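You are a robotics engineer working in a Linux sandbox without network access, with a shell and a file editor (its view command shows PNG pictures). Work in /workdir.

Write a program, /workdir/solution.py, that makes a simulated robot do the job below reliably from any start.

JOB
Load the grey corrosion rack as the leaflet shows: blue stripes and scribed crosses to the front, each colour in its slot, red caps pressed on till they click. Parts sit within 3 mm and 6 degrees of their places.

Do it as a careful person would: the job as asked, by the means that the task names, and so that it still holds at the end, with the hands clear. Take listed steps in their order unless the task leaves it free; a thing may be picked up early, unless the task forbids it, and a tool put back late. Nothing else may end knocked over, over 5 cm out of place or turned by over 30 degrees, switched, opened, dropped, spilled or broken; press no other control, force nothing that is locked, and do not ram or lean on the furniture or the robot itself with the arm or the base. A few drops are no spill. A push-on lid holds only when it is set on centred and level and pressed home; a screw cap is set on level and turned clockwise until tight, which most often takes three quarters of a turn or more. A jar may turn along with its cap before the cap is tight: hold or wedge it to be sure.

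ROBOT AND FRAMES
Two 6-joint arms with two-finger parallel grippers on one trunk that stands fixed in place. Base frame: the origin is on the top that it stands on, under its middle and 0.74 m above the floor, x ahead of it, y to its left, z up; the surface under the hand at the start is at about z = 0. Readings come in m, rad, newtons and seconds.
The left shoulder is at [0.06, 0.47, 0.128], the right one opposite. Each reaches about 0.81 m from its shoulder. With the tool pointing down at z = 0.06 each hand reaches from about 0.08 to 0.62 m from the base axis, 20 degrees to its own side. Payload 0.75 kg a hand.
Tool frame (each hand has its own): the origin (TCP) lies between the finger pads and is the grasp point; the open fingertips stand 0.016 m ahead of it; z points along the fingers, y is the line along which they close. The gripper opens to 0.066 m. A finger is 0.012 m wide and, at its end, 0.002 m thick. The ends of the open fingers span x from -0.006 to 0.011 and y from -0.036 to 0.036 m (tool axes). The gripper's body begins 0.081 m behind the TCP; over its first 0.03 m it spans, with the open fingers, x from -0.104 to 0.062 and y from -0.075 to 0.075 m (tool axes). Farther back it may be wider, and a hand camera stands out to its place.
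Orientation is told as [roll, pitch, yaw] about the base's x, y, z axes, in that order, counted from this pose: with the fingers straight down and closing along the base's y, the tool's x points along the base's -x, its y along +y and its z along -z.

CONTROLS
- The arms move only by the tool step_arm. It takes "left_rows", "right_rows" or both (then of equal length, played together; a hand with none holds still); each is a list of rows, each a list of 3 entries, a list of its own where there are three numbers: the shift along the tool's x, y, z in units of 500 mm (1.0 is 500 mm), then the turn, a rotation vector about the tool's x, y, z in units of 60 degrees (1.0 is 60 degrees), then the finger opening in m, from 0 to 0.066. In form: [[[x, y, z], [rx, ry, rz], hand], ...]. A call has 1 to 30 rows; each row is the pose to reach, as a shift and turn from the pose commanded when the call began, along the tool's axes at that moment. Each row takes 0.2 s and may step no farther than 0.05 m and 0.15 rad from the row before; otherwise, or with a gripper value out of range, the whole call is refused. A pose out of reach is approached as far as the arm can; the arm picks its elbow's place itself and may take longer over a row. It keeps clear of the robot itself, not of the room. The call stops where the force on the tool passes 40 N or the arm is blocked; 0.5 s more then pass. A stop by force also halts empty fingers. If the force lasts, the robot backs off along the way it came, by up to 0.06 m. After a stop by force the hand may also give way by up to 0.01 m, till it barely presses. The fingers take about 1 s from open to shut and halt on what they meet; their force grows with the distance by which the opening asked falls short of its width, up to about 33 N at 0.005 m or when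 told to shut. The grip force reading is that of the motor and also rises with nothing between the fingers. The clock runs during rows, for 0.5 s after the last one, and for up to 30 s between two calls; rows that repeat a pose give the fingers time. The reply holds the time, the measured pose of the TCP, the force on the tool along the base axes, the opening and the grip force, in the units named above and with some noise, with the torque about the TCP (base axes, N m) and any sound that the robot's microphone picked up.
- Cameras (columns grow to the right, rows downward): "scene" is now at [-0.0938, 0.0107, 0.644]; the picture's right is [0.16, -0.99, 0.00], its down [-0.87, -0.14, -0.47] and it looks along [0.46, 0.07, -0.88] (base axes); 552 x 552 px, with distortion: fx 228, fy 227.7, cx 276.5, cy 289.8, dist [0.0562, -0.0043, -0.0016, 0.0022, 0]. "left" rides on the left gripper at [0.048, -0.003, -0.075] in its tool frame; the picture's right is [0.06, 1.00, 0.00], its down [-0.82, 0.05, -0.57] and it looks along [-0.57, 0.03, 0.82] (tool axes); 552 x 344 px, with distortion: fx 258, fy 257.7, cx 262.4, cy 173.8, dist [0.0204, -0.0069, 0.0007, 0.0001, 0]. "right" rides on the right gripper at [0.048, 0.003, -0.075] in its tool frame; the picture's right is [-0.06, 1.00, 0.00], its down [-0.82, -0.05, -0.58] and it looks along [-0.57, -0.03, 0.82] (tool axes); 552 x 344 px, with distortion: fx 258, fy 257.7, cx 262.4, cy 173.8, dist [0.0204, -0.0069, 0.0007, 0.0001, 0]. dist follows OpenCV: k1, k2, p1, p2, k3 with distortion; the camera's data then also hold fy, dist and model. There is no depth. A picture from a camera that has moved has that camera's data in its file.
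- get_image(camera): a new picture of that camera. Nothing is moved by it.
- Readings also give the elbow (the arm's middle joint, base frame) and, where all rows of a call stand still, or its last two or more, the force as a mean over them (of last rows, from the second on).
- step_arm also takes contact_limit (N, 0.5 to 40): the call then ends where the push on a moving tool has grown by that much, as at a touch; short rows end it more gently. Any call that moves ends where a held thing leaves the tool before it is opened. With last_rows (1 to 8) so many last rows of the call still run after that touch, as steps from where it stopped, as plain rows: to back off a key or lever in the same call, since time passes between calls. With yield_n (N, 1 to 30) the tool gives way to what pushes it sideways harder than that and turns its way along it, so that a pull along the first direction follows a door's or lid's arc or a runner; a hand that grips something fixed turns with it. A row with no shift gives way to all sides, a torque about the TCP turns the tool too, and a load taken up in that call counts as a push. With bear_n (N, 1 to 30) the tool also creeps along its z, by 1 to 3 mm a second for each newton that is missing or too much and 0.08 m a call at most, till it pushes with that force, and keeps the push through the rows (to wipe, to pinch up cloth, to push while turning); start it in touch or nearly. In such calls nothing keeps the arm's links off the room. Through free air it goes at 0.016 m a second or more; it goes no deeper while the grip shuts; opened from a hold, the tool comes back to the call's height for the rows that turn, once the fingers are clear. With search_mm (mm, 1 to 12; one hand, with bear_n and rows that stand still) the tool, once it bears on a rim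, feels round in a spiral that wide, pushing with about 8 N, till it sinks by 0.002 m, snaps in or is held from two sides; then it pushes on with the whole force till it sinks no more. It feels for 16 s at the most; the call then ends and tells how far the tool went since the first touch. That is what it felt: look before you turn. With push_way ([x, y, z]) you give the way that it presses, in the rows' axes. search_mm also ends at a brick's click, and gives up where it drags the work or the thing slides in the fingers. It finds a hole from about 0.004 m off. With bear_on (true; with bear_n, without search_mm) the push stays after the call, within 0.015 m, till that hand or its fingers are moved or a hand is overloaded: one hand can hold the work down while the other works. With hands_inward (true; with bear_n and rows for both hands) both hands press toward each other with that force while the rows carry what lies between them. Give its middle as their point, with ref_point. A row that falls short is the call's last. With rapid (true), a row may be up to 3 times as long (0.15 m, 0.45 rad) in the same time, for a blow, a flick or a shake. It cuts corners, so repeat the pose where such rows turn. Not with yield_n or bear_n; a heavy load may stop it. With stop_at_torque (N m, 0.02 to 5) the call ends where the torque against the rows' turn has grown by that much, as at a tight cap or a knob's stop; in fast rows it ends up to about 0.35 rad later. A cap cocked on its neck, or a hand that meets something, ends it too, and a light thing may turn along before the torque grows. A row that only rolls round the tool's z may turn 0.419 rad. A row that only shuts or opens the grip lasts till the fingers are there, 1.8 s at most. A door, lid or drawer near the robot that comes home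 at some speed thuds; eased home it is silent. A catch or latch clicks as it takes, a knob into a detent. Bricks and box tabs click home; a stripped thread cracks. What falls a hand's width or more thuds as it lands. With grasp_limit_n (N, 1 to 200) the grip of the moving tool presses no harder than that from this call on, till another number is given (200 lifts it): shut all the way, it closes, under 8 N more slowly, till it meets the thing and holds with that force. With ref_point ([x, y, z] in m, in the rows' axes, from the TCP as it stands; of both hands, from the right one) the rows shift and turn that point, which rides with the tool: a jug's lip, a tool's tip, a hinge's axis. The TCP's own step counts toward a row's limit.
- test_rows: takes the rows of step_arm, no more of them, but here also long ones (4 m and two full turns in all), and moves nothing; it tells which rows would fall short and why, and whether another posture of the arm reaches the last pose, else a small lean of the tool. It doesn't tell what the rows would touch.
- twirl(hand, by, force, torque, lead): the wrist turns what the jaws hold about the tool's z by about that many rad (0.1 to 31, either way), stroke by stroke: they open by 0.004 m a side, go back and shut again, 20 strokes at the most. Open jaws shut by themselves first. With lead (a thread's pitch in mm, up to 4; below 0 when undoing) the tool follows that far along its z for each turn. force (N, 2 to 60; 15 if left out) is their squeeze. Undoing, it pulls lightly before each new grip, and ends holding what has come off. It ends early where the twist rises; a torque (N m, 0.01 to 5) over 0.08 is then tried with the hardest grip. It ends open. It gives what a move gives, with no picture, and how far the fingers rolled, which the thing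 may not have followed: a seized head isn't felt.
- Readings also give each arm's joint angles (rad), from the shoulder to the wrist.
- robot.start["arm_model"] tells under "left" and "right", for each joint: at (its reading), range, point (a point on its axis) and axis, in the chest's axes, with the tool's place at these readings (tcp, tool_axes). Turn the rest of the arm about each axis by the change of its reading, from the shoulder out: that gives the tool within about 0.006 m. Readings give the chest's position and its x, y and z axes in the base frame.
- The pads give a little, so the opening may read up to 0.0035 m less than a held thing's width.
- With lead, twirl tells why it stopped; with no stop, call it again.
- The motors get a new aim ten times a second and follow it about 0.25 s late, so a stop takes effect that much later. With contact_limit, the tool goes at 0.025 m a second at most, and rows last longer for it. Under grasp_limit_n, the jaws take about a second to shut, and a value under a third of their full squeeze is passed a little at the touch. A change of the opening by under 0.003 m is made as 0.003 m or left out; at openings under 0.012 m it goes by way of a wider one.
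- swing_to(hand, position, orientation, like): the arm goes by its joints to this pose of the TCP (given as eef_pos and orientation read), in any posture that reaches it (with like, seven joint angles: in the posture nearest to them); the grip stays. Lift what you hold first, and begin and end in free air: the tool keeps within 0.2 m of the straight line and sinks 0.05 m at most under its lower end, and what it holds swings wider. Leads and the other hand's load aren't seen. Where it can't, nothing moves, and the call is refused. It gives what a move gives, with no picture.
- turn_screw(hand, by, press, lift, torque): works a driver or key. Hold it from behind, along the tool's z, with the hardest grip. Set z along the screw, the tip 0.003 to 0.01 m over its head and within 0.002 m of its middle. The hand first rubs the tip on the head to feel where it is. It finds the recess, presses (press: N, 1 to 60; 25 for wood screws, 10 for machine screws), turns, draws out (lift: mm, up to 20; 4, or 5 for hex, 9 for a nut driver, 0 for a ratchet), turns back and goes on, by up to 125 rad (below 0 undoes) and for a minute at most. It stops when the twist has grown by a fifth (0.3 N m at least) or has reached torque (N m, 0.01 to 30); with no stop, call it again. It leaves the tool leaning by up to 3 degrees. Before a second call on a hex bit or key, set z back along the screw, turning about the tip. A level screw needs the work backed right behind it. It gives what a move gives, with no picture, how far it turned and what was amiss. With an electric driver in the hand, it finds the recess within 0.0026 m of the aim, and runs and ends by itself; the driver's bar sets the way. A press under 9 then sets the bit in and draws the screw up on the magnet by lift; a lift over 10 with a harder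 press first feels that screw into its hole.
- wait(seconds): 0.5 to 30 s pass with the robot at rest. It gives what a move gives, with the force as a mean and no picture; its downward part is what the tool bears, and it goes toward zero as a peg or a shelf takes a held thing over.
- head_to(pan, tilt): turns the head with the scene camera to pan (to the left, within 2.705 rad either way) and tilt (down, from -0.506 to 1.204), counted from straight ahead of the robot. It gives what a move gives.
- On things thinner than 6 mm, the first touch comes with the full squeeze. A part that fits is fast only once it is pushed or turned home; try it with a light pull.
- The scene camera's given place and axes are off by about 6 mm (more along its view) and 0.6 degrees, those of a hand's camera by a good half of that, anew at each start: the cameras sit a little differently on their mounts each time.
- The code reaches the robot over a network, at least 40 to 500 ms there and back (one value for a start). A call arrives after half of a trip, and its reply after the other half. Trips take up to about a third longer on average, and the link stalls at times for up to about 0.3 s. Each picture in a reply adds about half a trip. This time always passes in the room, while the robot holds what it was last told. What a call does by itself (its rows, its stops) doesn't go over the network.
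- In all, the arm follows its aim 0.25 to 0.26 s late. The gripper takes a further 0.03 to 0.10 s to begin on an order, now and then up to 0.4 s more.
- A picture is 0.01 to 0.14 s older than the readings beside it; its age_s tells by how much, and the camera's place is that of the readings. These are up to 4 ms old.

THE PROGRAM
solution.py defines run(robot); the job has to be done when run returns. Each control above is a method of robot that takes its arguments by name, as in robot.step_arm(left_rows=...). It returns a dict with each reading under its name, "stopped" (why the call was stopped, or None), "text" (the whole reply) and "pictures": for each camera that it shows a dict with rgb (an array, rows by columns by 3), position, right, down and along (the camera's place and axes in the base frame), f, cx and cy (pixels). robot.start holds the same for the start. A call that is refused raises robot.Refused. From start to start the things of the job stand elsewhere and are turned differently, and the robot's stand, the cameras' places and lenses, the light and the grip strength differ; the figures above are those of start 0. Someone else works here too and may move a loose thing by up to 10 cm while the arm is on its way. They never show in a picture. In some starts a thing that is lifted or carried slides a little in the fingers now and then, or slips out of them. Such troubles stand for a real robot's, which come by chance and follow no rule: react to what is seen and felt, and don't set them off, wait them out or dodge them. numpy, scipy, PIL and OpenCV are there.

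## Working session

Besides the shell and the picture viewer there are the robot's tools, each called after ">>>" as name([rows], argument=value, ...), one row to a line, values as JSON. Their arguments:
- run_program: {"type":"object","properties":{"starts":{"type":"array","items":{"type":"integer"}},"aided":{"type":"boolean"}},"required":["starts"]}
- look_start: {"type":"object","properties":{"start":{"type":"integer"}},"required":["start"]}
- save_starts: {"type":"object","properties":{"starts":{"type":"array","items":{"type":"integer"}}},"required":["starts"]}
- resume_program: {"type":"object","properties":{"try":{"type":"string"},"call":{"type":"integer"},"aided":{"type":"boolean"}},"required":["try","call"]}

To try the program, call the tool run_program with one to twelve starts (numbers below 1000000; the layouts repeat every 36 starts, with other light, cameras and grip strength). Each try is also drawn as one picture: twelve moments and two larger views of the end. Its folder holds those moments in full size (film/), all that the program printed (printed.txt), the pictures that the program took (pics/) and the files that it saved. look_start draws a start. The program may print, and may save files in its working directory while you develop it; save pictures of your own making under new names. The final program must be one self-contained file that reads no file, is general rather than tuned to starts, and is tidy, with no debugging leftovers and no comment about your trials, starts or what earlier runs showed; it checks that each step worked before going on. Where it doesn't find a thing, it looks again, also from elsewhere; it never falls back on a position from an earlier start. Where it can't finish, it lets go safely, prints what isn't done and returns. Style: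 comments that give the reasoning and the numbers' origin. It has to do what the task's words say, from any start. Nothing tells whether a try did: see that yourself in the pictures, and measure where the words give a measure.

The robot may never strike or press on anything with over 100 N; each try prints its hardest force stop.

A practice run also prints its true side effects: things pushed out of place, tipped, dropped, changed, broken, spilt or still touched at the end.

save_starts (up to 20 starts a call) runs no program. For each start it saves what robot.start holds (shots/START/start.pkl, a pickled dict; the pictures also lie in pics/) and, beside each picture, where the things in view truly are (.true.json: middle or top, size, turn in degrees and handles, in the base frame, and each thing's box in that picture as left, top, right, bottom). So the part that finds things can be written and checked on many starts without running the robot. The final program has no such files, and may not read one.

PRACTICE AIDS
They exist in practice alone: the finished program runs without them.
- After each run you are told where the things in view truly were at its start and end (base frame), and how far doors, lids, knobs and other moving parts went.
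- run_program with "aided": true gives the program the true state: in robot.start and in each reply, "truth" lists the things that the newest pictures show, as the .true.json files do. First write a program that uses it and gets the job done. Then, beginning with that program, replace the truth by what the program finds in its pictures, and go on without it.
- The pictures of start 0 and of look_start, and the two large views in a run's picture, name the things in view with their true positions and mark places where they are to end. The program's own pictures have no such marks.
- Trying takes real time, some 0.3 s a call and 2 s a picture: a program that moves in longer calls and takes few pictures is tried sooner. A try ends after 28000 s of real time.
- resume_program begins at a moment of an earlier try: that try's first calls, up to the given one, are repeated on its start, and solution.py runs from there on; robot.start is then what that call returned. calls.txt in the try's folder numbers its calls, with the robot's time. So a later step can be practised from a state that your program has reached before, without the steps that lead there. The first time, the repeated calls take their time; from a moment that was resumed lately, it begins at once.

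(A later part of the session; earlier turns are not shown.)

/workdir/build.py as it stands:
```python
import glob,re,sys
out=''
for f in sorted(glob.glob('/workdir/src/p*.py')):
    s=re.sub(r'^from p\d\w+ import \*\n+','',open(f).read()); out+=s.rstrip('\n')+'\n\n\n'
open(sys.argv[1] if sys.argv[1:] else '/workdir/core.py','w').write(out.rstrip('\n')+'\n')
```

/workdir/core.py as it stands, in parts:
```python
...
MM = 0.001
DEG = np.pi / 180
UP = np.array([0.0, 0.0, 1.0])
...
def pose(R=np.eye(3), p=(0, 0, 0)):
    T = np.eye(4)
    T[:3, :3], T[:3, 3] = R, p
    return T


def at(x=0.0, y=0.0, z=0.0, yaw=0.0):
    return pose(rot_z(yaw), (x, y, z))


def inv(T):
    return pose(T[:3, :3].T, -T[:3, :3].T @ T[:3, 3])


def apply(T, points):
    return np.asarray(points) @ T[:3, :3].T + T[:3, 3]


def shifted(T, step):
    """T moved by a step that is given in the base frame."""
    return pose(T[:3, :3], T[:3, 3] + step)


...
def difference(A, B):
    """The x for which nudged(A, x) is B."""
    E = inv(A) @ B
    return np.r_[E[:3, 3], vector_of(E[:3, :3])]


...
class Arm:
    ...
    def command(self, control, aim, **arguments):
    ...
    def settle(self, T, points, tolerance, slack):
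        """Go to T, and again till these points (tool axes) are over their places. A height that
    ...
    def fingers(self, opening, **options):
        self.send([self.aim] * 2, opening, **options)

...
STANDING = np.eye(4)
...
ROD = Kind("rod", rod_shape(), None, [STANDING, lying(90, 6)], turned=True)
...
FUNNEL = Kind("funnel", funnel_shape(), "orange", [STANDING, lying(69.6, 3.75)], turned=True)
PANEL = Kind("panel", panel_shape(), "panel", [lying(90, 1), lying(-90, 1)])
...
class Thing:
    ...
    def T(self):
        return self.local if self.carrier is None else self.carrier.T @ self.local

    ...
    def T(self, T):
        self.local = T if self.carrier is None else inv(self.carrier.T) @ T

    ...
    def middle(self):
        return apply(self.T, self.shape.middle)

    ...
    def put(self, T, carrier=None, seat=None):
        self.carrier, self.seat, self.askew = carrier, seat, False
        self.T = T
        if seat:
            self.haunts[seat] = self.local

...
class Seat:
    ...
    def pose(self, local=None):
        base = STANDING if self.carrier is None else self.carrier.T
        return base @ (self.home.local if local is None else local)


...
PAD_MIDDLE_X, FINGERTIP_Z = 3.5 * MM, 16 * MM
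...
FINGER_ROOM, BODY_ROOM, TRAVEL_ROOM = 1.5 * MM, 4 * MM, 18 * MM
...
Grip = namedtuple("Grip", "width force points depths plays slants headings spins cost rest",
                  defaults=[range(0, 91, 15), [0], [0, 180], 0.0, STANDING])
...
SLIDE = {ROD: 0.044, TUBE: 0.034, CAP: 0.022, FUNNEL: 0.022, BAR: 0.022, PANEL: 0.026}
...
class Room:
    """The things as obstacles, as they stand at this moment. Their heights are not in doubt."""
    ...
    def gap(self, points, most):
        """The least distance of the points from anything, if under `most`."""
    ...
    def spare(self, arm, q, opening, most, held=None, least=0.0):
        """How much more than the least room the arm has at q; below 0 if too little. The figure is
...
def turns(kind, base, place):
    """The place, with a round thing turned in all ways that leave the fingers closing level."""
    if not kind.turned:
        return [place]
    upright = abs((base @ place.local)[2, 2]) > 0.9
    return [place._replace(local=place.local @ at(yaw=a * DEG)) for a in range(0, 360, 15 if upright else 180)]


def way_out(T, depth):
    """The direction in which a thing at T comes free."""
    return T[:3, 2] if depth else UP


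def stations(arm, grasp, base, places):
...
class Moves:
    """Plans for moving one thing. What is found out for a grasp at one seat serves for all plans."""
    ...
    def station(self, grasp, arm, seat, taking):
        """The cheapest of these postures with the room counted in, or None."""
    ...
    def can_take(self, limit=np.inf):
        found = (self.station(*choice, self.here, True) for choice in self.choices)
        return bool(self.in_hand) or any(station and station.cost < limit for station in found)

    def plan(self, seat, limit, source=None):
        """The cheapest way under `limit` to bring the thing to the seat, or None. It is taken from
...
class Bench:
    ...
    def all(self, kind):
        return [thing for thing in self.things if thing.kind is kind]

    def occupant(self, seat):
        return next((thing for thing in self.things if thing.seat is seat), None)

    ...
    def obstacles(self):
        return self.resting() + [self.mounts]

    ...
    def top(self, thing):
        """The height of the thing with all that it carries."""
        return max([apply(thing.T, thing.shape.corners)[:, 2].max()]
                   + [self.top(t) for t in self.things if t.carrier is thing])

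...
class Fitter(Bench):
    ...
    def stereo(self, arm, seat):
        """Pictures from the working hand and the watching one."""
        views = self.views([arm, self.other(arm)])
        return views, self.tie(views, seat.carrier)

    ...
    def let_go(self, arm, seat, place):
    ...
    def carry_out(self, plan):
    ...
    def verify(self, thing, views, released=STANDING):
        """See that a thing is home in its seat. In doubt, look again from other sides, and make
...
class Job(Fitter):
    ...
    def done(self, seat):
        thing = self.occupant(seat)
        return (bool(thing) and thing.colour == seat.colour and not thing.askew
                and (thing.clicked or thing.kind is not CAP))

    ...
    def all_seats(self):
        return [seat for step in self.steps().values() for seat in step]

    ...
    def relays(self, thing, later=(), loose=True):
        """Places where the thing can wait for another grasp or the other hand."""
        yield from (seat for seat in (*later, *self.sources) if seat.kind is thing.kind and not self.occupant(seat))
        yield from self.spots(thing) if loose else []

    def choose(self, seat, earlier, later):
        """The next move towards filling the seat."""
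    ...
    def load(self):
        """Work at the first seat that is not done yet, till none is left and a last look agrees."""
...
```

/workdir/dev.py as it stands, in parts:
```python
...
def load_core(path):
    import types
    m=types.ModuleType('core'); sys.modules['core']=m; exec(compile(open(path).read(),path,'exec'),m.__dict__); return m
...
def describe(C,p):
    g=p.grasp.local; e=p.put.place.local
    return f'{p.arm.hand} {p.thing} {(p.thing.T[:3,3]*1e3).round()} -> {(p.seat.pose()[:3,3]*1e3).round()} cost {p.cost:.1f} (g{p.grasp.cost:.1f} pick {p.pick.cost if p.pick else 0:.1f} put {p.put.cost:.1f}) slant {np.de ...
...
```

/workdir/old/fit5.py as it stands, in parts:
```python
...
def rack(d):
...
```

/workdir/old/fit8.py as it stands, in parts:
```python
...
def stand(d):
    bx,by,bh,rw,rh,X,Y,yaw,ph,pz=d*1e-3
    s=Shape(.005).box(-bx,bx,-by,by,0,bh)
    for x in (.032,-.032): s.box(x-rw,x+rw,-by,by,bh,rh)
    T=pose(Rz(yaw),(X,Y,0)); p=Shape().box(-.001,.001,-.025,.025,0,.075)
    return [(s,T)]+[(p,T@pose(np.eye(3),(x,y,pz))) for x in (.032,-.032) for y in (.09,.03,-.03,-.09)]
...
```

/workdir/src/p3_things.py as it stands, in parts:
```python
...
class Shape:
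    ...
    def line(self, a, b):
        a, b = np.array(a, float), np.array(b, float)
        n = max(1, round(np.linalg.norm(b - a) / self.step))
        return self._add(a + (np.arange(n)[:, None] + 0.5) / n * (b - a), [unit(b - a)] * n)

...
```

```bash
cd /workdir && cat > fm2.py <<'E'
import dev,sys,time,numpy as np
C=dev.load_core('core.py')
j=dev.load(C,sys.argv[1]); j=j[0] if isinstance(j,tuple) else j
flat=[t for t in j.all(C.PANEL) if not t.seat]
th=flat[0]; th.failures=[]; j.things=[t for t in j.things if t is th or t not in flat]
print(th.T, th.doubt)
seats=[s for s in j.sources if s.kind is C.PANEL and not j.occupant(s)]+[s for s in j.all_seats() if s.kind is C.PANEL and not j.occupant(s)]
m=C.Moves(j.arms,th,j.obstacles())
for g,arm in m.choices:
    if g.grip.width==50 and g.opening>.06:
        r=[m.station(g,arm,s,False) for s in seats]
        tool=C.inv(g.local)
        p=m.station(g,arm,m.here,True)
        print(arm.hand,round(g.cost,1),tool[:3,3]*1e3,tool[:3,2].round(2),tool[:3,0].round(1),'pick',p and round(p.cost,1),'put',' '.join('%4.1f'%s.cost if s else '  - ' for s in r))
E
python fm2.py runs/043_start66/ck0794.pkl | sort -k1,1 -s | awk 'NR<70'
```

```text
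 [ 1.  -0.   0.   0. ]
 [ 0.   0.   0.   1. ]] 0.0015
 [-0.   0.2  1.   0. ]
[[ 0.   1.  -0.2  0.2]
left 5.0 [-12.    0.   65.5] [ 1.  0. -0.] [-0.  0. -1.] pick None put   -    -    -    -    -   2.3   -    -   0.6  0.7
left 5.0 [12.  -0.  65.5] [-1.  0. -0.] [ 0. -0. -1.] pick None put   -    -    -    -    -    -    -    -    -    - 
left 5.1 [-10.7   0.   68.5] [ 1.   0.  -0.3] [-0.3  0.  -1. ] pick None put   -    -    -    -    -   1.8   -    -   0.5  0.5
left 5.1 [10.7 -0.  68.5] [-1.   0.  -0.3] [ 0.3 -0.  -1. ] pick None put   -    -    -    -    -    -    -    -    -    - 
left 5.4 [-12.   -0.   58.5] [ 1.  0. -0.] [0. 0. 1.] pick None put   -    -    -    -    -   2.0   -    -   0.3  0.4
left 5.4 [12.  -0.  58.5] [-1.  0. -0.] [-0. -0.  1.] pick None put   -    -    -    -    -    -    -    -    -    - 
left 5.4 [-17.    0.   65.5] [ 1.  0. -0.] [-0.  0. -1.] pick None put   -    -    -    -    -   1.7   -    -   0.6  0.7
left 5.4 [17.  -0.  65.5] [-1.  0. -0.] [ 0. -0. -1.] pick None put   -    -    -    -    -    -    -    -    -    - 
left 5.5 [-12.5  -0.   61.7] [ 1.   0.  -0.3] [0.3 0.  1. ] pick None put   -    -    -    -    -   1.6   -    -   0.3  0.3
left 5.5 [12.5 -0.  61.7] [-1.   0.  -0.3] [-0.3 -0.   1. ] pick None put   -    -    -    -    -    -    -    -    -    - 
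left 5.5 [-15.5   0.   69.8] [ 1.   0.  -0.3] [-0.3  0.  -1. ] pick None put   -    -    -    -    -   1.3   -    -   0.5  0.5
left 5.5 [15.5 -0.  69.8] [-1.   0.  -0.3] [ 0.3 -0.  -1. ] pick 2.7 put   -    -    -    -    -    -    -    -    -    - 
left 5.6 [-8.6  0.  71. ] [ 0.9  0.  -0.5] [-0.5  0.  -0.9] pick None put   -   2.2   -    -   0.4  1.9  0.2  0.3  0.3  0.3
left 5.6 [ 8.6 -0.  71. ] [-0.9  0.  -0.5] [ 0.5 -0.  -0.9] pick None put   -   2.2   -    -   0.4   -    -    -    -    - 
left 5.8 [-17.   -0.   58.5] [ 1.  0. -0.] [0. 0. 1.] pick None put   -    -    -    -    -   1.2   -    -   0.3  0.4
left 5.8 [17.  -0.  58.5] [-1.  0. -0.] [-0. -0.  1.] pick None put   -    -    -    -    -    -    -    -    -    - 
left 5.9 [-17.3  -0.   63. ] [ 1.   0.  -0.3] [0.3 0.  1. ] pick None put   -    -    -    -    -   1.1   -    -   0.3  0.3
left 5.9 [17.3 -0.  63. ] [-1.   0.  -0.3] [-0.3 -0.   1. ] pick 2.3 put   -    -    -    -    -    -    -    -    -    - 
left 6.0 [-12.1  -0.   65. ] [ 0.9  0.  -0.5] [0.5 0.  0.9] pick None put   -   2.2   -    -   0.0  1.8  0.2  0.2  0.2  0.2
left 6.0 [12.1 -0.  65. ] [-0.9  0.  -0.5] [-0.5 -0.   0.9] pick None put   -   2.2   -    -   0.0   -    -    -    -    - 
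left 6.0 [-13.    0.   73.5] [ 0.9  0.  -0.5] [-0.5  0.  -0.9] pick None put   -   2.3   -    -   0.4  1.1  0.2  0.3  0.3  0.3
left 6.0 [13.  -0.  73.5] [-0.9  0.  -0.5] [ 0.5 -0.  -0.9] pick None put   -   2.3   -    -   0.4   -    -    -    -    - 
left 6.4 [-16.5  -0.   67.5] [ 0.9  0.  -0.5] [0.5 0.  0.9] pick None put   -   2.3   -    -   0.0  1.0  0.2  0.2  0.2  0.2
left 6.4 [16.5 -0.  67.5] [-0.9  0.  -0.5] [-0.5 -0.   0.9] pick None put   -   2.3   -    -   0.0   -    -    -    -    - 
left 6.5 [-12.    0.   55.5] [ 1.  0. -0.] [-0.  0. -1.] pick None put   -    -    -    -    -    -    -    -   0.6  0.7
left 6.5 [12.  -0.  55.5] [-1.  0. -0.] [ 0. -0. -1.] pick None put   -    -    -    -    -    -    -    -    -    - 
left 6.6 [-10.7   0.   58.5] [ 1.   0.  -0.3] [-0.3  0.  -1. ] pick None put   -    -    -    -    -   2.3   -    -   0.5  0.5
left 6.6 [10.7 -0.  58.5] [-1.   0.  -0.3] [ 0.3 -0.  -1. ] pick None put   -    -    -    -    -    -    -    -    -    - 
left 6.9 [-12.   -0.   48.5] [ 1.  0. -0.] [0. 0. 1.] pick None put   -    -    -    -    -    -    -    -   0.3  0.4
left 6.9 [12.  -0.  48.5] [-1.  0. -0.] [-0. -0.  1.] pick None put   -    -    -    -    -    -    -    -    -    - 
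left 6.9 [-17.    0.   55.5] [ 1.  0. -0.] [-0.  0. -1.] pick None put   -    -    -    -    -   2.8   -    -   0.6  0.7
left 6.9 [17.  -0.  55.5] [-1.  0. -0.] [ 0. -0. -1.] pick None put   -    -    -    -    -    -    -    -    -    - 
left 7.0 [-12.5  -0.   51.7] [ 1.   0.  -0.3] [0.3 0.  1. ] pick None put   -    -    -    -    -   2.0   -    -   0.3  0.3
left 7.0 [12.5 -0.  51.7] [-1.   0.  -0.3] [-0.3 -0.   1. ] pick None put   -    -    -    -    -    -    -    -    -    - 
left 7.0 [-15.5   0.   59.8] [ 1.   0.  -0.3] [-0.3  0.  -1. ] pick None put   -    -    -    -    -   1.3   -    -   0.5  0.5
left 7.0 [15.5 -0.  59.8] [-1.   0.  -0.3] [ 0.3 -0.  -1. ] pick None put   -    -    -    -    -    -    -    -    -    - 
left 7.1 [-8.6  0.  61. ] [ 0.9  0.  -0.5] [-0.5  0.  -0.9] pick None put   -   2.5   -    -   0.4  2.3  0.3  0.3  0.3  0.3
left 7.1 [ 8.6 -0.  61. ] [-0.9  0.  -0.5] [ 0.5 -0.  -0.9] pick None put   -   2.5   -    -   0.4   -    -    -    -    - 
left 7.3 [-17.   -0.   48.5] [ 1.  0. -0.] [0. 0. 1.] pick None put   -    -    -    -    -   2.6   -    -   0.3  0.4
left 7.3 [17.  -0.  48.5] [-1.  0. -0.] [-0. -0.  1.] pick None put   -    -    -    -    -    -    -    -    -    - 
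left 7.4 [-17.3  -0.   53. ] [ 1.   0.  -0.3] [0.3 0.  1. ] pick None put   -    -    -    -    -   1.1   -    -   0.3  0.3
left 7.4 [17.3 -0.  53. ] [-1.   0.  -0.3] [-0.3 -0.   1. ] pick None put   -    -    -    -    -    -    -    -    -    - 
left 7.5 [-12.1  -0.   55. ] [ 0.9  0.  -0.5] [0.5 0.  0.9] pick None put   -   2.4   -    -   0.0  2.1  0.2  0.2  0.2  0.2
left 7.5 [12.1 -0.  55. ] [-0.9  0.  -0.5] [-0.5 -0.   0.9] pick None put   -   2.4   -    -   0.0   -    -    -    -    - 
left 7.5 [-13.    0.   63.5] [ 0.9  0.  -0.5] [-0.5  0.  -0.9] pick None put   -   2.6   -    -   0.4  1.3  0.2  0.3  0.3  0.3
left 7.5 [13.  -0.  63.5] [-0.9  0.  -0.5] [ 0.5 -0.  -0.9] pick None put   -   2.6   -    -   0.4   -    -    -    -    - 
left 7.9 [-16.5  -0.   57.5] [ 0.9  0.  -0.5] [0.5 0.  0.9] pick None put   -   2.5   -    -   0.0  1.2  0.2  0.2  0.2  0.2
left 7.9 [16.5 -0.  57.5] [-0.9  0.  -0.5] [-0.5 -0.   0.9] pick None put   -   2.5   -    -   0.0   -    -    -    -    - 
right 5.0 [-12.    0.   65.5] [ 1.  0. -0.] [-0.  0. -1.] pick None put   -    -    -    -    -    -    -    -    -    - 
right 5.0 [12.  -0.  65.5] [-1.  0. -0.] [ 0. -0. -1.] pick None put   -    -    -    -    -    -    -    -    -    - 
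right 5.1 [-10.7   0.   68.5] [ 1.   0.  -0.3] [-0.3  0.  -1. ] pick None put   -    -    -    -    -    -    -    -    -    - 
right 5.1 [10.7 -0.  68.5] [-1.   0.  -0.3] [ 0.3 -0.  -1. ] pick None put   -    -    -    -    -    -    -    -    -    - 
right 5.4 [-12.   -0.   58.5] [ 1.  0. -0.] [0. 0. 1.] pick None put   -    -    -    -    -    -    -    -    -    - 
right 5.4 [12.  -0.  58.5] [-1.  0. -0.] [-0. -0.  1.] pick None put   -    -    -    -    -    -    -    -    -    - 
right 5.4 [-17.    0.   65.5] [ 1.  0. -0.] [-0.  0. -1.] pick None put   -    -    -    -    -    -    -    -    -    - 
right 5.4 [17.  -0.  65.5] [-1.  0. -0.] [ 0. -0. -1.] pick None put   -    -    -    -    -    -    -    -    -    - 
right 5.5 [-12.5  -0.   61.7] [ 1.   0.  -0.3] [0.3 0.  1. ] pick None put   -    -    -    -    -    -    -    -    -    - 
right 5.5 [12.5 -0.  61.7] [-1.   0.  -0.3] [-0.3 -0.   1. ] pick None put   -    -    -    -    -    -    -    -    -    - 
right 5.5 [-15.5   0.   69.8] [ 1.   0.  -0.3] [-0.3  0.  -1. ] pick None put   -    -    -    -    -    -    -    -    -    - 
right 5.5 [15.5 -0.  69.8] [-1.   0.  -0.3] [ 0.3 -0.  -1. ] pick None put   -    -    -    -    -    -    -    -    -    - 
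right 5.6 [-8.6  0.  71. ] [ 0.9  0.  -0.5] [-0.5  0.  -0.9] pick None put   -    -    -    -    -    -   0.2  0.2   -    - 
right 5.6 [ 8.6 -0.  71. ] [-0.9  0.  -0.5] [ 0.5 -0.  -0.9] pick None put   -    -    -    -    -    -    -    -    -    - 
right 5.8 [-17.   -0.   58.5] [ 1.  0. -0.] [0. 0. 1.] pick None put   -    -    -    -    -    -    -    -    -    - 
right 5.8 [17.  -0.  58.5] [-1.  0. -0.] [-0. -0.  1.] pick None put   -    -    -    -    -    -    -    -    -    - 
right 5.9 [-17.3  -0.   63. ] [ 1.   0.  -0.3] [0.3 0.  1. ] pick None put   -    -    -    -    -    -    -    -    -    - 
```

```bash
cd /workdir && grep -n "^FINGER\b\|^FINGER =" -A8 src/p3_things.py | head -30; grep -n "PAD_MIDDLE_X\s*[,=]" src/*.py | head -3; grep -n "def panel_shape" -A12 src/p3_things.py; grep -h "slant \(60\|75\|90\)" runs/04[0-3]*/trace.txt runs/03[3-9]*/trace.txt | grep panel | awk '{for(i=1;i<=NF;i++) if($i=="slant") print $(i+1),$(i+3),$(i+7)}' | sort | uniq -c
```

```text
350:FINGER = np.array([(16, -1.5, 8.5, 0, 2), (0, -7, 13, 0, 8.5), (-20, -16, 16.5, 2.5, 20),
351-                   (-42, -26, 27, 4, 25), (-55, -25, 24, 4, 25), (-72, -18, 18, 4, 25)])
352-PAD_MIDDLE_X, FINGERTIP_Z = 3.5 * MM, 16 * MM
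353-
354-
355-def finger_shape(side):
356-    shape, levels = Shape(), [16, 13, 9, 4, -2, -8, -14, -21, -28, -35, -56, -72]
357-    for high, low in zip(levels, levels[1:]):
358-        x0, x1, y0, y1 = (np.interp((high + low) / 2, FINGER[::-1, 0], c) for c in FINGER[::-1, 1:].T)
src/p3_things.py:352:PAD_MIDDLE_X, FINGERTIP_Z = 3.5 * MM, 16 * MM
src/p6_plan.py:218:                local = at(PAD_MIDDLE_X, 0, depth * MM) @ inv(tool) @ grip.rest
src/p6_plan.py:284:            tool = tool_pose(tip, heading(tip - shoulder(arm.hand)), tilt * DEG) @ at(-PAD_MIDDLE_X, 0, -FINGERTIP_Z)
184:def panel_shape():
185-    """The cross on the front is 28 mm wide and 38 mm high; each of its lines has two edges."""
186-    shape = Shape().box(-1, 1, -25, 25, 0, 75)
187-    for way, edge in product((1, -1), (1.3, -1.3)):
188-        shape.line((-1, edge - 14 * way, 27.3), (-1, edge + 14 * way, 65.7))
189-    return shape
190-
191-
192-def rod_shape():
193-    shape = Shape().cone(0, 0, 0, 5, 1.2, 6).cone(0, 0, 1.2, 6, 81).cone(0, 0, 81, 4, 94)
194-    return shape.ring(0, 0, 0.6, 5.6).ring(0, 0, 80.5, 6).ring(0, 0, 81, 4).ring(0, 0, 93.6, 3.7)
195-
196-
      9 60 high 17
      2 60 low 15
      1 60 low 17
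      3 75 low 17
      1 90 high 0
      1 90 high 15
      1 90 low 15
      2 90 low 17
```

```bash
cd /workdir && python pa.py <<'E'
@@ 6
            Grip(50, 25, [(0, 62), (0, 52)], [12, 17], [7, 4], [90, 75, 60], [0, 180], cost=5)],   # by its edges
====
            Grip(50, 25, [(0, 62), (0, 52)], [12], [7, 4], [90, 75, 60], [0, 180], cost=4),        # by its edges
            Grip(50, 25, [(0, 62), (0, 52)], [18], [7, 4], [90, 75, 60], [0, 180], cost=5.5),      # lying flat
            Grip(50, 25, [(0, 62), (0, 52)], [20], [7, 4], [45], [0, 180], cost=8)],
E
sed -n 205,222p src/p6_plan.py; cat > fm.py <<'E'
import dev,sys,time,numpy as np
C=dev.load_core('core.py')
j=dev.load(C,sys.argv[1]); j=j[0] if isinstance(j,tuple) else j
print('rack',j.rack.middle*1e3,'stand',j.stand.middle*1e3,'tray',j.tray.middle*1e3)
flat=[t for t in j.all(C.PANEL) if not t.seat] or [t for t in j.all(C.PANEL) if t.carrier is j.stand][:1]
th=flat[0]; th.failures=[]; j.things=[t for t in j.things if t is th or t not in flat]
th.put(C.NOWHERE)
seats=[s for s in j.sources+j.all_seats() if s.kind is C.PANEL and not j.occupant(s)]
print([s.carrier.kind.name for s in seats])
room=C.Room([t for t in j.obstacles() if t is not th],-1)
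t0=time.time(); sg=np.sign(j.stand.middle[1])
for rest in [r for r in C.PANEL.rests if r[2,0]*float(sys.argv[2])>0]:
  print('face down' if rest[2,0]>0 else 'face up')
  for x in (0.46,0.38,0.30,0.22,0.14):
    row=[]
    for y in np.arange(0.6,-0.31,-0.1)*sg:
        s=''
        for yaw in range(0,360,45):
            th.put(C.at(x,y,0,yaw*C.DEG)@C.at(*-C.apply(rest,C.PANEL.shape.middle)[:2])@rest)
            if room.gap(C.apply(th.T,C.PANEL.skin),.002)<.001: s+=' '; continue
            m=C.Moves(j.arms,th,j.obstacles())
            if not m.can_take(): s+='.'; continue
            best=36
            for seat in seats:
                p=m.plan(seat,best)
                if p: best=p.cost
            s+='x' if best==36 else str(min(9,int(best/3)))
        row.append(s)
    print(x,'|'.join(row),flush=True)
print(time.time()-t0)
E
(timeout 560 python fm.py runs/043_start66/ck0562.pkl 1 > v/f1.txt &  timeout 560 python fm.py runs/043_start66/ck0562.pkl -1 > v/f2.txt; wait); cat v/f1.txt v/f2.txt
```

```text
        eye = point - distance * R @ SIGHT
        for q in arm.solutions(pose(R, eye - R @ CAMERA)):
            if strain(q) < 2 and q[4] > 0 and abs(q[3]) < 1.6:
                yield q, eye


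def grasps(thing):
    """All ways to hold the thing, with a cost for slant and for the later choices."""
    found = []
    for grip in GRIPS[thing.kind]:
        numbered = map(enumerate, (grip.points, grip.depths, grip.plays))
        for ((a, (y, z)), (b, depth), (c, play)), slant, spin in product(product(*numbered), grip.slants, grip.spins):
            cost = grip.cost + ((slant - grip.slants[0]) / 40) ** 2 + 0.4 * (spin * slant > 0)
            for way in grip.headings[:1 + (slant > 0)]:
                tool = tool_pose((0, y * MM, z * MM), way * DEG, slant * DEG, spin * DEG)
                local = at(PAD_MIDDLE_X, 0, depth * MM) @ inv(tool) @ grip.rest
                if thing.shape.distance(apply(inv(local), HAND.skin)).min() > BODY_ROOM:
                    found.append(Grasp(cost + 1.5 * (a > 0) + 0.4 * b + c, local, (grip.width + 2 * play) * MM, grip))
rack [361.3  95.5  26.2] stand [319.2 431.9  17.3] tray [ 277.9 -232.6   18. ]
['stand', 'stand', 'stand', 'stand', 'bar', 'bar', 'bar', 'bar', 'bar', 'bar']
face down
0.46 5x334433|xx3x4335|xxxx533x|....xx3x|        |        |        |. x . . |xxxxxxxx|xxx xxx 
0.38 .xx.3333|        |        |        |        |        |        |        |        |        
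0.3 4 x . 3 |        |        |        |        |        |        |        |        |        
0.22 xx5xx333|xx.xx.3.|xxx.x.xx|4 x.x .x|  .   . |  .   . |  .   . |xx  xx  |        |        
0.14    .   3|        |        |433x53xx|3x434364|xxx34333|. x 4 4 |xxxxx3xx|        |        
161.24814009666443
rack [361.3  95.5  26.2] stand [319.2 431.9  17.3] tray [ 277.9 -232.6   18. ]
['stand', 'stand', 'stand', 'stand', 'bar', 'bar', 'bar', 'bar', 'bar', 'bar']
face up
0.46 22222222|22222222|22222222|2222....|        |        |        |. . . 2 |xx322322|332 232 
0.38 2222.22.|        |        |        |        |        |        |        |        |        
0.3 . 2 3 2 |        |        |        |        |        |        |        |        |        
0.22 22222222|2.2.33.3|2.32223.|2 .22 2.|  .   . |  .   . |  .   . |x2  2x  |        |        
0.14    2   .|        |        |22222222|22222222|22222222|2 4 . 4 |22222232|        |        
224.41580295562744
```

```bash
cd /workdir && for f in runs/0[2-4]*/trace.txt; do r=$(basename $(dirname $f)); inj=$(grep -c INJECT $f); [ $inj -gt 0 ] && continue; awk -v r=$r '/MOVE/{k=$5; if($6=="panel")k="panel"; sl=""; for(i=1;i<=NF;i++) if($i=="slant") sl=$(i+1); if(k=="panel" && sl>=60) e++} /left the tool/ && /!!/{d=d" "k} END{if(d||e) print r,d,"edge:",e+0}' $f; done; ls -d runs/0[2-4]* | while read d; do [ -f $d/trace.txt ] && ! grep -q INJECT $d/trace.txt && echo $d; done | wc -l
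```

```text
023_start5  panel edge: 0
023_start7  edge: 1
024_start35  panel edge: 0
026_start19  panel edge: 6
027_start19  edge: 1
028_start24  bar edge: 0
029_start0  bar bar edge: 0
035_start0  panel edge: 0
037_start46  funnel edge: 0
037_start52  bar panel edge: 0
040_start52  edge: 1
041_start52  edge: 5
042_start56  edge: 2
042_start58  panel edge: 0
042_start61  panel edge: 0
042_start62  bar panel panel edge: 0
61
```

```bash
cd /workdir && python pa.py <<'E'
@@ 9
        rests = kind.rests[kind is ROD:] if kind is not PANEL or isinstance(thing.carrier, Arm) else []
====
        rests = [] if kind is PANEL and thing.seat else kind.rests[kind is ROD:]
@@ 2
    def grips(self, width):
        """The pads give, so the opening reads about 1 mm less than the width of what they hold."""
        return abs(self.gap + 0.7 * MM - width) < 2.5 * MM and self.gap > 0.5 * MM
====
    def pinch(self, force):
        """Let the fingertips down onto the top just below them, and shut them there."""
        rows, self.opening = [[[0, 0, 0], [0, 0, 0], opening] for opening in [self.opening] * 8 + [0.0] * 3], 0.0
        self.command(self.robot.step_arm, self.aim, **{self.hand + "_rows": rows},
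                     bear_n=6, push_way=list(-self.T[2, :3]), grasp_limit_n=force)
        self.anchor(self.q)

    def grips(self, width):
        """The pads give, so the opening reads about 1 mm less than the width of what they hold.
        A gap of one and a half panels means that two were caught together."""
        return abs(self.gap + 0.7 * MM - width) < min(2.5 * MM, 0.6 * width) and self.gap > 0.5 * MM
@@ 2
    def give(self):
...
    def anchor(self, q):
====
@@ 8
    def pick(self, plan):
        arm, thing, grasp, station = plan.arm, plan.thing, plan.grasp, plan.pick
====
    def take_hold(self, plan):
        arm, thing, grasp, station = plan.arm, plan.thing, plan.grasp, plan.pick
@@ 8
        if not arm.settle(tool(), [(0, 0, 0.008)], 1.0 * MM, 1.8 * MM):
====
        # A panel that lies flat is only 2 mm high, so the fingertips have to feel for the top.
        flat = thing.kind is PANEL and grasp.grip.depths[0] * MM > FINGERTIP_Z
        if not arm.settle(shifted(tool(), UP * 4 * MM * flat), [(0, 0, 0.008)], 1.0 * MM, 1.8 * MM):
@@ 8
        if thing.kind is PANEL and not thing.seat:
...
        if not arm.grips(grasp.grip.width * MM):
====
        if flat:
            arm.pinch(grasp.grip.force)
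        else:
            arm.fingers(0.0, grasp_limit_n=grasp.grip.force)
@@ 8
        out = way_out(thing.T, station.place.depth) * (station.place.depth + SLIDE[thing.kind])
====
@@ 8
        arm.line(shifted(arm.T, out), step=0.008, rest=False)

====

    def pick(self, plan):
        arm, thing, depth = plan.arm, plan.thing, plan.pick.place.depth
        self.take_hold(plan)
        arm.line(shifted(arm.T, way_out(thing.T, depth) * (depth + SLIDE[thing.kind])), step=0.008, rest=False)

E
sed -n 28,80p src/p8_job.py; grep -n "give()" src/*.py
```

```text
class Fitter(Bench):

    # ---- taking ------------------------------------------------------------------------------

    def take_hold(self, plan):
        arm, thing, grasp, station = plan.arm, plan.thing, plan.grasp, plan.pick
        tool = lambda: thing.T @ station.place.local @ inv(grasp.local)
        back, planned = at(z=-APPROACH), tool()
        arm.fingers(grasp.opening)
        self.travel(arm, arm.solve(tool() @ back, station.q))
        view = self.view(arm)
        self.update(view)
        if not self.look_again(view, thing):
            self.lose(thing)
            raise Trouble(f"the {thing} is not where it was")
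        if exceeds(difference(planned, tool()), 6, 15):
            raise Trouble(f"the {thing} lies otherwise than it seemed")
        arm.line(tool() @ at(z=-0.03), step=0.02, rest=False)
        # A panel that lies flat is only 2 mm high, so the fingertips have to feel for the top.
        flat = thing.kind is PANEL and grasp.grip.depths[0] * MM > FINGERTIP_Z
        if not arm.settle(shifted(tool(), UP * 4 * MM * flat), [(0, 0, 0.008)], 1.0 * MM, 1.8 * MM):
            arm.line(arm.T @ back)
            self.lose(thing)
            raise Trouble(f"the fingers met something on their way to the {thing}")
        if flat:
            arm.pinch(grasp.grip.force)
        else:
            arm.fingers(0.0, grasp_limit_n=grasp.grip.force)
        if not arm.grips(grasp.grip.width * MM):
            found = arm.gap
            arm.fingers(grasp.opening)
            arm.line(arm.T @ back)
            self.lose(thing)
            raise Trouble(f"the fingers closed to {found / MM:.0f} mm on the {thing}")
        # The pads centre the thing between them and turn it flat against them.
        local = inv(arm.T) @ thing.T @ station.place.local
        off = difference(STANDING, local @ inv(grasp.local)) * (1, 0, 1, 0, 1, 0)

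        thing.put(arm.T @ nudged(STANDING, off) @ grasp.local, arm)
        arm.held, arm.grasp, arm.load = thing, grasp, MASS.get(thing.kind, 0.0)
        arm.tied, arm.stops = STANDING, 0

    def pick(self, plan):
        arm, thing, depth = plan.arm, plan.thing, plan.pick.place.depth
        self.take_hold(plan)
        arm.line(shifted(arm.T, way_out(thing.T, depth) * (depth + SLIDE[thing.kind])), step=0.008, rest=False)

    def look_again(self, view, thing):
        """Measure a thing just before it is taken."""
        if thing.kind is PANEL and thing.seat:
            # The panel is seen edge on from here, so what holds it tells more.
            held = self.confirm([view], self.stand if thing.carrier is self.stand else self.rack, 12 * MM)
            return self.in_seat([view], thing) > FOUND - 0.2 * bool(held)
```

```bash
cd /workdir && python pa.py <<'E'
@@ 6
# slant against its axis, the headings of that slant and the hand's spins (degrees), a cost, and
# the pose of the part for which all this is told. Earlier choices are preferred.
Grip = namedtuple("Grip", "width force points depths plays slants headings spins cost rest",
                  defaults=[range(0, 91, 15), [0], [0, 180], 0.0, STANDING])
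====
# slant against its axis, the headings of that slant and the hand's spins (degrees), a cost, the
# pose of the part for which all this is told, and whether it is for a panel that lies flat, with
# the fingertips down on the top beside it. Earlier choices are preferred.
Grip = namedtuple("Grip", "width force points depths plays slants headings spins cost rest flat",
                  defaults=[range(0, 91, 15), [0], [0, 180], 0.0, STANDING, False])
@@ 6
            Grip(50, 25, [(0, 62), (0, 52)], [18], [7, 4], [90, 75, 60], [0, 180], cost=5.5),      # lying flat
            Grip(50, 25, [(0, 62), (0, 52)], [20], [7, 4], [45], [0, 180], cost=8)],
====
            Grip(50, 25, [(0, 62), (0, 52)], [18], [7, 4], [90, 75, 60], [0, 180], cost=5.5, flat=True),
            Grip(50, 25, [(0, 62), (0, 52)], [20], [7, 4], [45], [0, 180], cost=8, flat=True)],
@@ 6
            self.reached[key] = stations(arm, grasp, base, places)
====
            steep = taking and grasp.grip.flat and abs(seat.pose()[2, 0]) < np.cos(20 * DEG)
            self.reached[key] = [] if steep else stations(arm, grasp, base, places)
@@ 8
        flat = thing.kind is PANEL and grasp.grip.depths[0] * MM > FINGERTIP_Z
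        if not arm.settle(shifted(tool(), UP * 4 * MM * flat), [(0, 0, 0.008)], 1.0 * MM, 1.8 * MM):
====
        if not arm.settle(shifted(tool(), UP * 4 * MM * grasp.grip.flat), [(0, 0, 0.008)], 1.0 * MM, 1.8 * MM):
@@ 8
        if flat:
====
        if grasp.grip.flat:
@@ 8
(1, 0, 1, 0, 1, 0)

====
(1, 0, 1, 0, 1, 0)
@@ 8
    def sits(self, views, thing, guesses):
====
    def straighten(self, plan):
        """Set a leaning funnel upright where it is. Lifted, it could take its tube along."""
        arm, thing, seat = plan.arm, plan.thing, plan.seat
        self.take_hold(plan)
        place = min(turns(thing.kind, seat.pose(STANDING), plan.put.place),
                    key=lambda place: np.linalg.norm(difference(thing.T, seat.pose(place.local))))
        arm.line(seat.pose(place.local) @ inv(thing.local), 3 * MM)
        self.let_go(arm, seat, place)
        self.verify(thing, self.stereo(arm, seat)[0])

    def sits(self, views, thing, guesses):
@@ 9
        try:
            self.carry_out(plan)
====
        leaning = thing is plan.thing and plan.seat is seat and thing.kind is FUNNEL and thing.T[2, 2] > 0.9
        try:
            self.straighten(plan) if leaning else self.carry_out(plan)
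E
cat > t1.py <<'E'
import dev,sys,time,numpy as np
C=dev.load_core('core.py')
j=dev.load(C,sys.argv[1]); j=j[0] if isinstance(j,tuple) else j
for t in j.things: t.doubt=min(t.doubt,.0015)
if len(sys.argv)>2:
    for t in j.all(C.PANEL):
        if not t.seat and t.failures: t.failures=[]
seats=j.all_seats(); seat=[s for s in seats if not j.done(s)][0]; k=seats.index(seat)
t0=time.time()
p=j.choose(seat,seats[:k],[s for s in seats[k+1:] if s.kind is seat.kind])
print(time.time()-t0, p and (p.arm.hand,p.thing.middle*1e3,p.cost,p.grasp.cost,p.seat.pose()[:3,3]*1e3,p.seat.pose()[:3,2],p.seat.carrier and p.seat.carrier.kind.name))
E
python t1.py runs/043_start66/ck0794.pkl; python t1.py runs/043_start66/ck0794.pkl 1; grep -n "def wrap" -A40 dev.py | grep -n "wrap(" | head -20
```

```text
16.113375186920166 ('left', array([214.8,  58.6,   0.9]), np.float64(11.619102994975334), 7.4625, array([285.9, 342.3,  15.7]), array([-0., -0.,  1.]), 'stand')
14.038561582565308 ('left', array([248.7, 288.9,   3.2]), np.float64(10.08556094645405), 6.4625, array([285.9, 342.3,  15.7]), array([-0., -0.,  1.]), 'stand')
1:77:    def wrap(cls,name,pre=None,post=None):
16:92-    wrap(C,'recognise',q0,q1)
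24:100-    wrap(C.Bench,'picture',None,seen)
31:107-    wrap(C.Job,'sits',None,si)
32:108-    for n in ('look_again','measure_held','verify','inspect','find_rack','relocate','review','track_down','try_guesses','look_round','shove'): wrap(C.Job,n,None,quiet(n))
34:110-    wrap(C.Job,'make_out',q0,mo)
35:111-    wrap(C.Job,'advance',chk0); wrap(C.Job,'recover',lambda j:(chk0(j),T('RECOVER')))
39:115-    wrap(C.Bench,'adjust',None,adj)
```

```bash
cd /workdir && cat tpa.sh; cat tp.py | head -50; sed -n 77,125p dev.py | cut -c1-220
```

```text
#!/bin/bash
cp core.py v/core_tp.py; for k in "$@"; do echo $k; done | CORE=v/core_tp.py xargs -P2 -I{} sh -c 'timeout 280 python tp.py {} || echo {} TIMEOUT' 2>&1
"""Offline planning test on saved start pictures with an ideal arm (no close looks)."""
from dev import *
C=load_core(os.environ.get('CORE','core.py'))
class Fake:
    n=0;clock=0
    class Refused(Exception): pass
    def __init__(s,k):
        s.start=pickle.load(open(f'shots/{k}/start.pkl','rb')); s.pic=s.start; s.swings=0; s.rows=0
        if os.path.exists(f'runs/008_start{k}/scene.pkl'): s.pic=pickle.load(open(f'runs/008_start{k}/scene.pkl','rb'))
    def get_image(s,camera): return s.pic
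def ideal(arm,q): arm.q=q; arm.T=arm.true_pose(q); arm.aim=q
def swing(arm,q): arm.robot.swings+=1; ideal(arm,q)
def follow(arm,p,**k): arm.robot.rows+=len(p); ideal(arm,p[-1])
C.Arm.anchor=swing; C.Arm.follow=follow
def fingers(arm,o,**k): arm.gap=o if o else (G['k'].width-.7)*1e-3
C.Arm.fingers=fingers; C.Arm.relax=lambda a:None
J=C.Job; J.look_again=lambda *a:True; J.update=lambda *a:None; J.measure_held=lambda *a,**k:False; J.verify=lambda *a:None; J.press=lambda *a:None
co=J.carry_out
def carry(j,p):
    G['k']=p.grasp.grip; G['log'].append(f'{p.thing.kind.name[:1]}{p.arm.hand[0].upper()}{p.cost:.0f}'+('*' if not p.put.place.depth else '^' if p.seat in j.sources else ''))
    if V: print(describe(C,p))
    co(j,p)
J.carry_out=carry
sh=J.shove
def shove(j,t,arm,q,step): G['log'].append(f'SHOVE{(step*1e3).round()}'); G['k']=C.GRIPS[C.PANEL][0]; sh(j,t,arm,q,step)
J.shove=shove
tr=J.travel
def travel(j,arm,goal):
    try: tr(j,arm,goal)
    except C.Trouble:
        if V:
            room=j.room(arm)
            for q0 in (arm.q,goal):
                L=C.ladder(arm,q0); print('  NOWAY',q0,arm.true_pose(q0)[:3,3]*1e3,[(round(arm.true_pose(q)[2,3]*1e3),round(room.spare(arm,q,arm.gap,.03,arm.held)*1e3)) for q in L])
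        raise
J.travel=travel
V='-v' in sys.argv
def inspect(j,t): t.doubt=.001; return True
J.inspect=inspect; J.stereo=lambda *a:(None,None); J.press=lambda j,c:setattr(c,'clicked',True); J.view=lambda *a:None
C.ATTEMPTS=5; C.print=lambda s:G['log'].append(f'[{s[17:]}]'); J.review=lambda j:None
for k in [int(a) for a in sys.argv[1:] if a[0]!='-']:
    r=Fake(k); j=load(C,f'v/lay/{k}.pkl',r); t=time.process_time(); G['log']=[]; j.floor=0; j.lost=[]
    for a in j.arms: ideal(a,a.solutions(C.tool_pose((0.25, 0.55 * C.SIDE[a.hand], 0.28)))[0]); a.anchored=True
    for a in j.arms: a.trim=np.zeros((2,6))
    for t_ in j.things: t_.askew=False; t_.doubt=.001 if t_.kind is not C.LEAFLET else .008
    j.sources+=[C.socket(C.FUNNEL,j.tray,xy,C.TRAY_TOP,35) for xy in C.TRAY_FUNNELS]
    for s in j.sources:
        if s.kind is C.PANEL: s.entries.append(s.home._replace(local=s.home.local@C.at(yaw=np.pi)))
    for p,c in zip(j.all(C.PANEL),'black black yellow yellow red red green green'.split()): p.colour=c
    try: j.load()
    def wrap(cls,name,pre=None,post=None):
        if not hasattr(cls,name): return
        f=getattr(cls,name)
        def g(*a,**k):
            if pre: pre(*a,**k)
            t=time.process_time()
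            try: r=f(*a,**k)
            except Exception as e:
                if post: post(e,time.process_time()-t,*a,**k)
                raise
            if post: post(r,time.process_time()-t,*a,**k)
            return r
        setattr(cls,name,g)
    def q0(*a,**k): G['quiet']=G.get('quiet',0)+1
    def q1(r,t,v,th,*a,**k): G['quiet']-=1; T(f'      recognise {th} {r:.2f}',th.T[:3,3]*1e3,th.T[:3,2])
    wrap(C,'recognise',q0,q1)
    def flush(job,tag):
        for n,v in G['views']:
            im=draw(v,job.things); cv2.putText(im,f'{n} {tag}',(4,22),0,.8,(0,255,255),2); cv2.imwrite(f'{G["ov"]}/{n:04d}.jpg',im,[1,88])
        G['views'].clear()
    G['flush']=flush
    def seen(r,t,job,*a,**k):
        if not isinstance(r,Exception): G['views'].append((robot.n,r))
    wrap(C.Bench,'picture',None,seen)
    def chk0(job,*a): chk(job,*a)
    def quiet(name):
        def post(r,t,job,*a,**k):
            T(f'   {name}',*[x for x in a if isinstance(x,C.Thing)],'->',f'{r:.2f}' if isinstance(r,float) else r,f'cpu {t:.1f}'); flush(job,name)
        return post
    def si(r,t,job,v,th,*a): T(f'   sits {th} {r[0]:.2f} askew {r[1]}',*(['cross',[round(float(C.crossed(x,th,job.things)),2) for x in v]] if th.kind is C.PANEL else []))
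    wrap(C.Job,'sits',None,si)
    for n in ('look_again','measure_held','verify','inspect','find_rack','relocate','review','track_down','try_guesses','look_round','shove'): wrap(C.Job,n,None,quiet(n))
    def mo(r,t,job,v,th,*a): G['quiet']=0; T(f'   make_out {th} {r:.2f}',th.middle*1e3,th.T[:3,2].round(2).tolist(),'seat' if th.seat else '','askew' if th.askew else '',f'cpu {t:.1f}')
    wrap(C.Job,'make_out',q0,mo)
    wrap(C.Job,'advance',chk0); wrap(C.Job,'recover',lambda j:(chk0(j),T('RECOVER')))
    def adj(r,t,job,*a):
        T('   adjust rms',np.sqrt((r**2).mean(1)),'rack',job.rack.T[:2,3]*1e3,f'{C.yaw_of(job.rack.T)*57.3:.1f} cpu {t:.1f}')
        for arm in job.arms: T('      ',arm.errors*1e3)
    wrap(C.Bench,'adjust',None,adj)
    def trav(job,arm,*a,**k):
        if job.floor and len(G['views'])and G['views'][-1][1].height<400:
            keep=[x for x in G['views'] if x[1].height>400]; G['views'][:]=[x for x in G['views'] if x[1].height<400]; flush(job,'cal'); G['views'][:]=keep
    wrap(C.Bench,'travel',trav)
    def chk(job,*a,**k):
        if ck:
            for arm in job.arms: arm.reply={k:v for k,v in arm.reply.items() if k!='pictures'}
            save(C,(job,a),f'ck{robot.n:04d}.pkl',robot)
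    def co(job,p): T('MOVE',describe(C,p))
    wrap(C.Job,'carry_out',co); wrap(C.Job,'press',lambda j,c:T('PRESS'),quiet('press'))
```

```bash
cd /workdir && sed 's/^    if V: print(describe(C,p))/    R=C.Room([t for t in j.obstacles() if t is not p.thing]); sp=[R.spare(p.arm,s.q,p.grasp.grip.width*1e-3,0.0,None,-1)*1e3 for s in (p.pick,p.put) if s]\n    if min(sp)<-0.01: G["log"].append(str(np.round(sp,1)))/' tp.py > tp2.py && for k in 0 1 2 3 4 5 6 7; do echo $k; done | xargs -P2 -I{} sh -c 'timeout 280 python tp2.py {}' 2>&1 | cut -c1-330
```

```text
1 rR1 rR0 cR2 cR6 tR2 tR0 fR2 fR0 bL3 bL1 pL4 pL1 pR1 pR3 pL1 pL0 pL0 pL1 cpu 19
0 rR2 rR1 cR4 cR2 tL2 tR0 fL1 fR1 bL3 bL1 pL3 pL1 pL1 pL3 pL0 pL0 pL1 pL1 cpu 27
2 rR0 rR0 cR1 cR1 tR1 tR0 fR1 fR1 bL4 bL1 pL3 pL2 pL2 pL3 pL2 pL1 pL0 pL1 cpu 23
3 rR0 rR0 cR6 cR6 tR1 tR0 fR1 fR0 bL1 bR3 bL1 pL1 pR3 pL4 pR1 pR3 pR2 pL2 pL1 pL1 cpu 34
4 rR0 rR0 cR1 cR1 tR1 tR0 fR1 fR0 bL1 bR3 bL1 pL8 pL4 pR2 pL3 pR3 pL2 pL1 pL1 cpu 34
5 rR2 rR1 cL2 cR6 tL2 tR0 fR0^ fL1 fR1 bL3 bL1 pL3 pL1 pL1 pL3 pL1 pL0 pL0 pL1 cpu 22
6 rR1 rR0 cR2 cR6 tR2 tR0 fL2 fR0 bL3 bL1 pL4 pL1 pL1 pL3 pL1 pL0 pL0 pL1 cpu 17
7 rR0 rR0 cR1 cR6 tR1 tR0 fR1 fR0 bL1 bR3 bL4* bR1 pL1 pR3 pL4 pR3 pL3 pR4 pL2 pL1 pL1 cpu 39
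```

```bash
cd /workdir && python pa.py <<'E'
@@ 6
            if spare < 0:
                return np.inf
    return 2.5
====
            # Nothing else may lie between the fingers either, as it would be caught along.
            if spare < 0 or not share and room.spare(arm, q, grasp.grip.width * MM, 0) < -FINGER_ROOM:
                return np.inf
    return 2.5
@@ 6
            Grip(50, 25, [(0, 62), (0, 52)], [12], [7, 4], [90, 75, 60], [0, 180], cost=4),        # by its edges
====
            Grip(2, 33, [*product((15, -15), (42, 30))], [10], [13, 7], [45, 60], [90, -90], cost=5),  # from a side
            Grip(50, 25, [(0, 62), (0, 52)], [12], [7, 4], [90, 75, 60], [0, 180], cost=4),        # by its edges
E
ls runs/043_start64/ck04[1-5]*; python t1.py runs/043_start64/ck0439.pkl; python t1.py runs/043_start64/ck0412.pkl; cat > t2.py <<'E'
import dev,sys,time,numpy as np
C=dev.load_core('core.py')
j=dev.load(C,sys.argv[1]); j=j[0] if isinstance(j,tuple) else j
for t in j.things: t.doubt=min(t.doubt,.0015)
seats=j.all_seats(); seat=[s for s in seats if not j.done(s)][0]; k=seats.index(seat)
for t in j.all(C.PANEL):
    m=C.Moves(j.arms,t,j.obstacles()); ok=[(g,a) for g,a in m.choices if m.station(g,a,m.here,True)]
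    p=m.plan(seat,30)
    print(t,t.middle*1e3,t.askew,len(ok),p and dev.describe(C,p))
    if t.askew:
        for s in j.relays(t,[s for s in seats[k+1:] if s.kind is seat.kind],False):
            p=m.plan(s,30); print('   ',p and dev.describe(C,p))
E
python t2.py runs/043_start64/ck0439.pkl | cut -c1-170
```

```text
runs/043_start64/ck0412.pkl
runs/043_start64/ck0422.pkl
runs/043_start64/ck0439.pkl
runs/043_start64/ck0453.pkl
runs/043_start64/ck0454.pkl
0.49205660820007324 ('left', array([279. , 364.8,  54.4]), np.float64(3.1054475076781265), 1.9625, array([353.6, -92.3,  27.8]), array([0.4, 0. , 0.9]), 'bar')
0.4290623664855957 ('left', array([290.4, 440.4,  51.8]), np.float64(2.755109162480036), 1.4, array([353.6, -92.3,  27.8]), array([0.4, 0. , 0.9]), 'bar')
black panel [352.7 429.8  51.2] False 258 left black panel [353. 430.  14.] -> [354. -92.  28.] cost 2.7 (g1.4 pick 0.3 put 1.0) slant 40 cam low open 28 depth 9 q [ 0.3 
black panel [343.  370.5  51.1] False 212 left black panel [343. 371.  14.] -> [354. -92.  28.] cost 2.7 (g1.4 pick 0.3 put 1.0) slant 40 cam low open 28 depth 9 q [ 0.1 
yellow panel [333.3 311.3  51. ] False 212 left yellow panel [333. 311.  13.] -> [354. -92.  28.] cost 2.7 (g1.4 pick 0.3 put 1.0) slant 40 cam low open 28 depth 9 q [-0.
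yellow panel [323.6 252.1  50.9] False 242 left yellow panel [323. 252.  13.] -> [354. -92.  28.] cost 2.7 (g1.4 pick 0.3 put 1.0) slant 40 cam low open 28 depth 9 q [-0.
red panel [289.5 440.1  51.5] False 258 left red panel [289. 440.  14.] -> [354. -92.  28.] cost 3.1 (g1.0 pick 0.1 put 2.1) slant 30 cam high open 28 depth 7 q [ 0.3 -0.
red panel [279.  364.8  54.4] True 22 left red panel [283. 397.  35.] -> [354. -92.  28.] cost 3.1 (g2.0 pick 0.3 put 0.9) slant 50 cam low open 28 depth 9 q [-0.6 -0.1  
    left red panel [283. 397.  35.] -> [353. -32.  28.] cost 1.8 (g0.7 pick 0.2 put 0.9) slant 20 cam low open 28 depth 9 q [-0.9  0.1  2.1  0.5  1.4  0.7] [-0.9  0.7  0.
    left red panel [283. 397.  35.] -> [352.  28.  28.] cost 1.6 (g0.5 pick 0.2 put 0.9) slant 10 cam low open 28 depth 9 q [-1.   0.2  2.1  0.5  1.5  0.6] [-0.9  0.7  1.
    left red panel [283. 397.  35.] -> [352.  88.  28.] cost 3.7 (g0.5 pick 0.2 put 3.0) slant 10 cam low open 28 depth 5 q [-1.   0.2  2.1  0.5  1.5  0.6] [-0.9  0.4  1.
    left red panel [283. 397.  35.] -> [288. -93.  27.] cost 1.3 (g1.0 pick 0.2 put 0.1) slant 30 cam low open 28 depth 15 q [-0.8  0.   2.2  0.4  1.3  0.8] [-1.   0.8  0
    left red panel [283. 397.  35.] -> [287. -33.  27.] cost 0.9 (g0.7 pick 0.2 put 0.0) slant 20 cam low open 28 depth 15 q [-0.9  0.1  2.1  0.5  1.4  0.7] [-1.   0.7  1
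    left red panel [283. 397.  35.] -> [286.  27.  27.] cost 0.7 (g0.5 pick 0.2 put 0.0) slant 10 cam low open 28 depth 15 q [-1.   0.2  2.1  0.5  1.5  0.6] [-0.9  0.6  1
    left red panel [283. 397.  35.] -> [286.  87.  27.] cost 1.4 (g0.5 pick 0.2 put 0.7) slant 10 cam low open 28 depth 9 q [-1.   0.2  2.1  0.5  1.5  0.6] [-0.9  0.3  1.
green panel [270.1 321.7  51.3] False 120 left green panel [270. 322.  14.] -> [354. -92.  28.] cost 4.2 (g2.5 pick 0.5 put 1.2) slant 30 cam high open 28 depth 9 q [-0.2
green panel [260.5 262.5  51.1] False 260 left green panel [260. 263.  14.] -> [354. -92.  28.] cost 2.7 (g1.4 pick 0.3 put 1.0) slant 40 cam low open 28 depth 9 q [-0.3 
```

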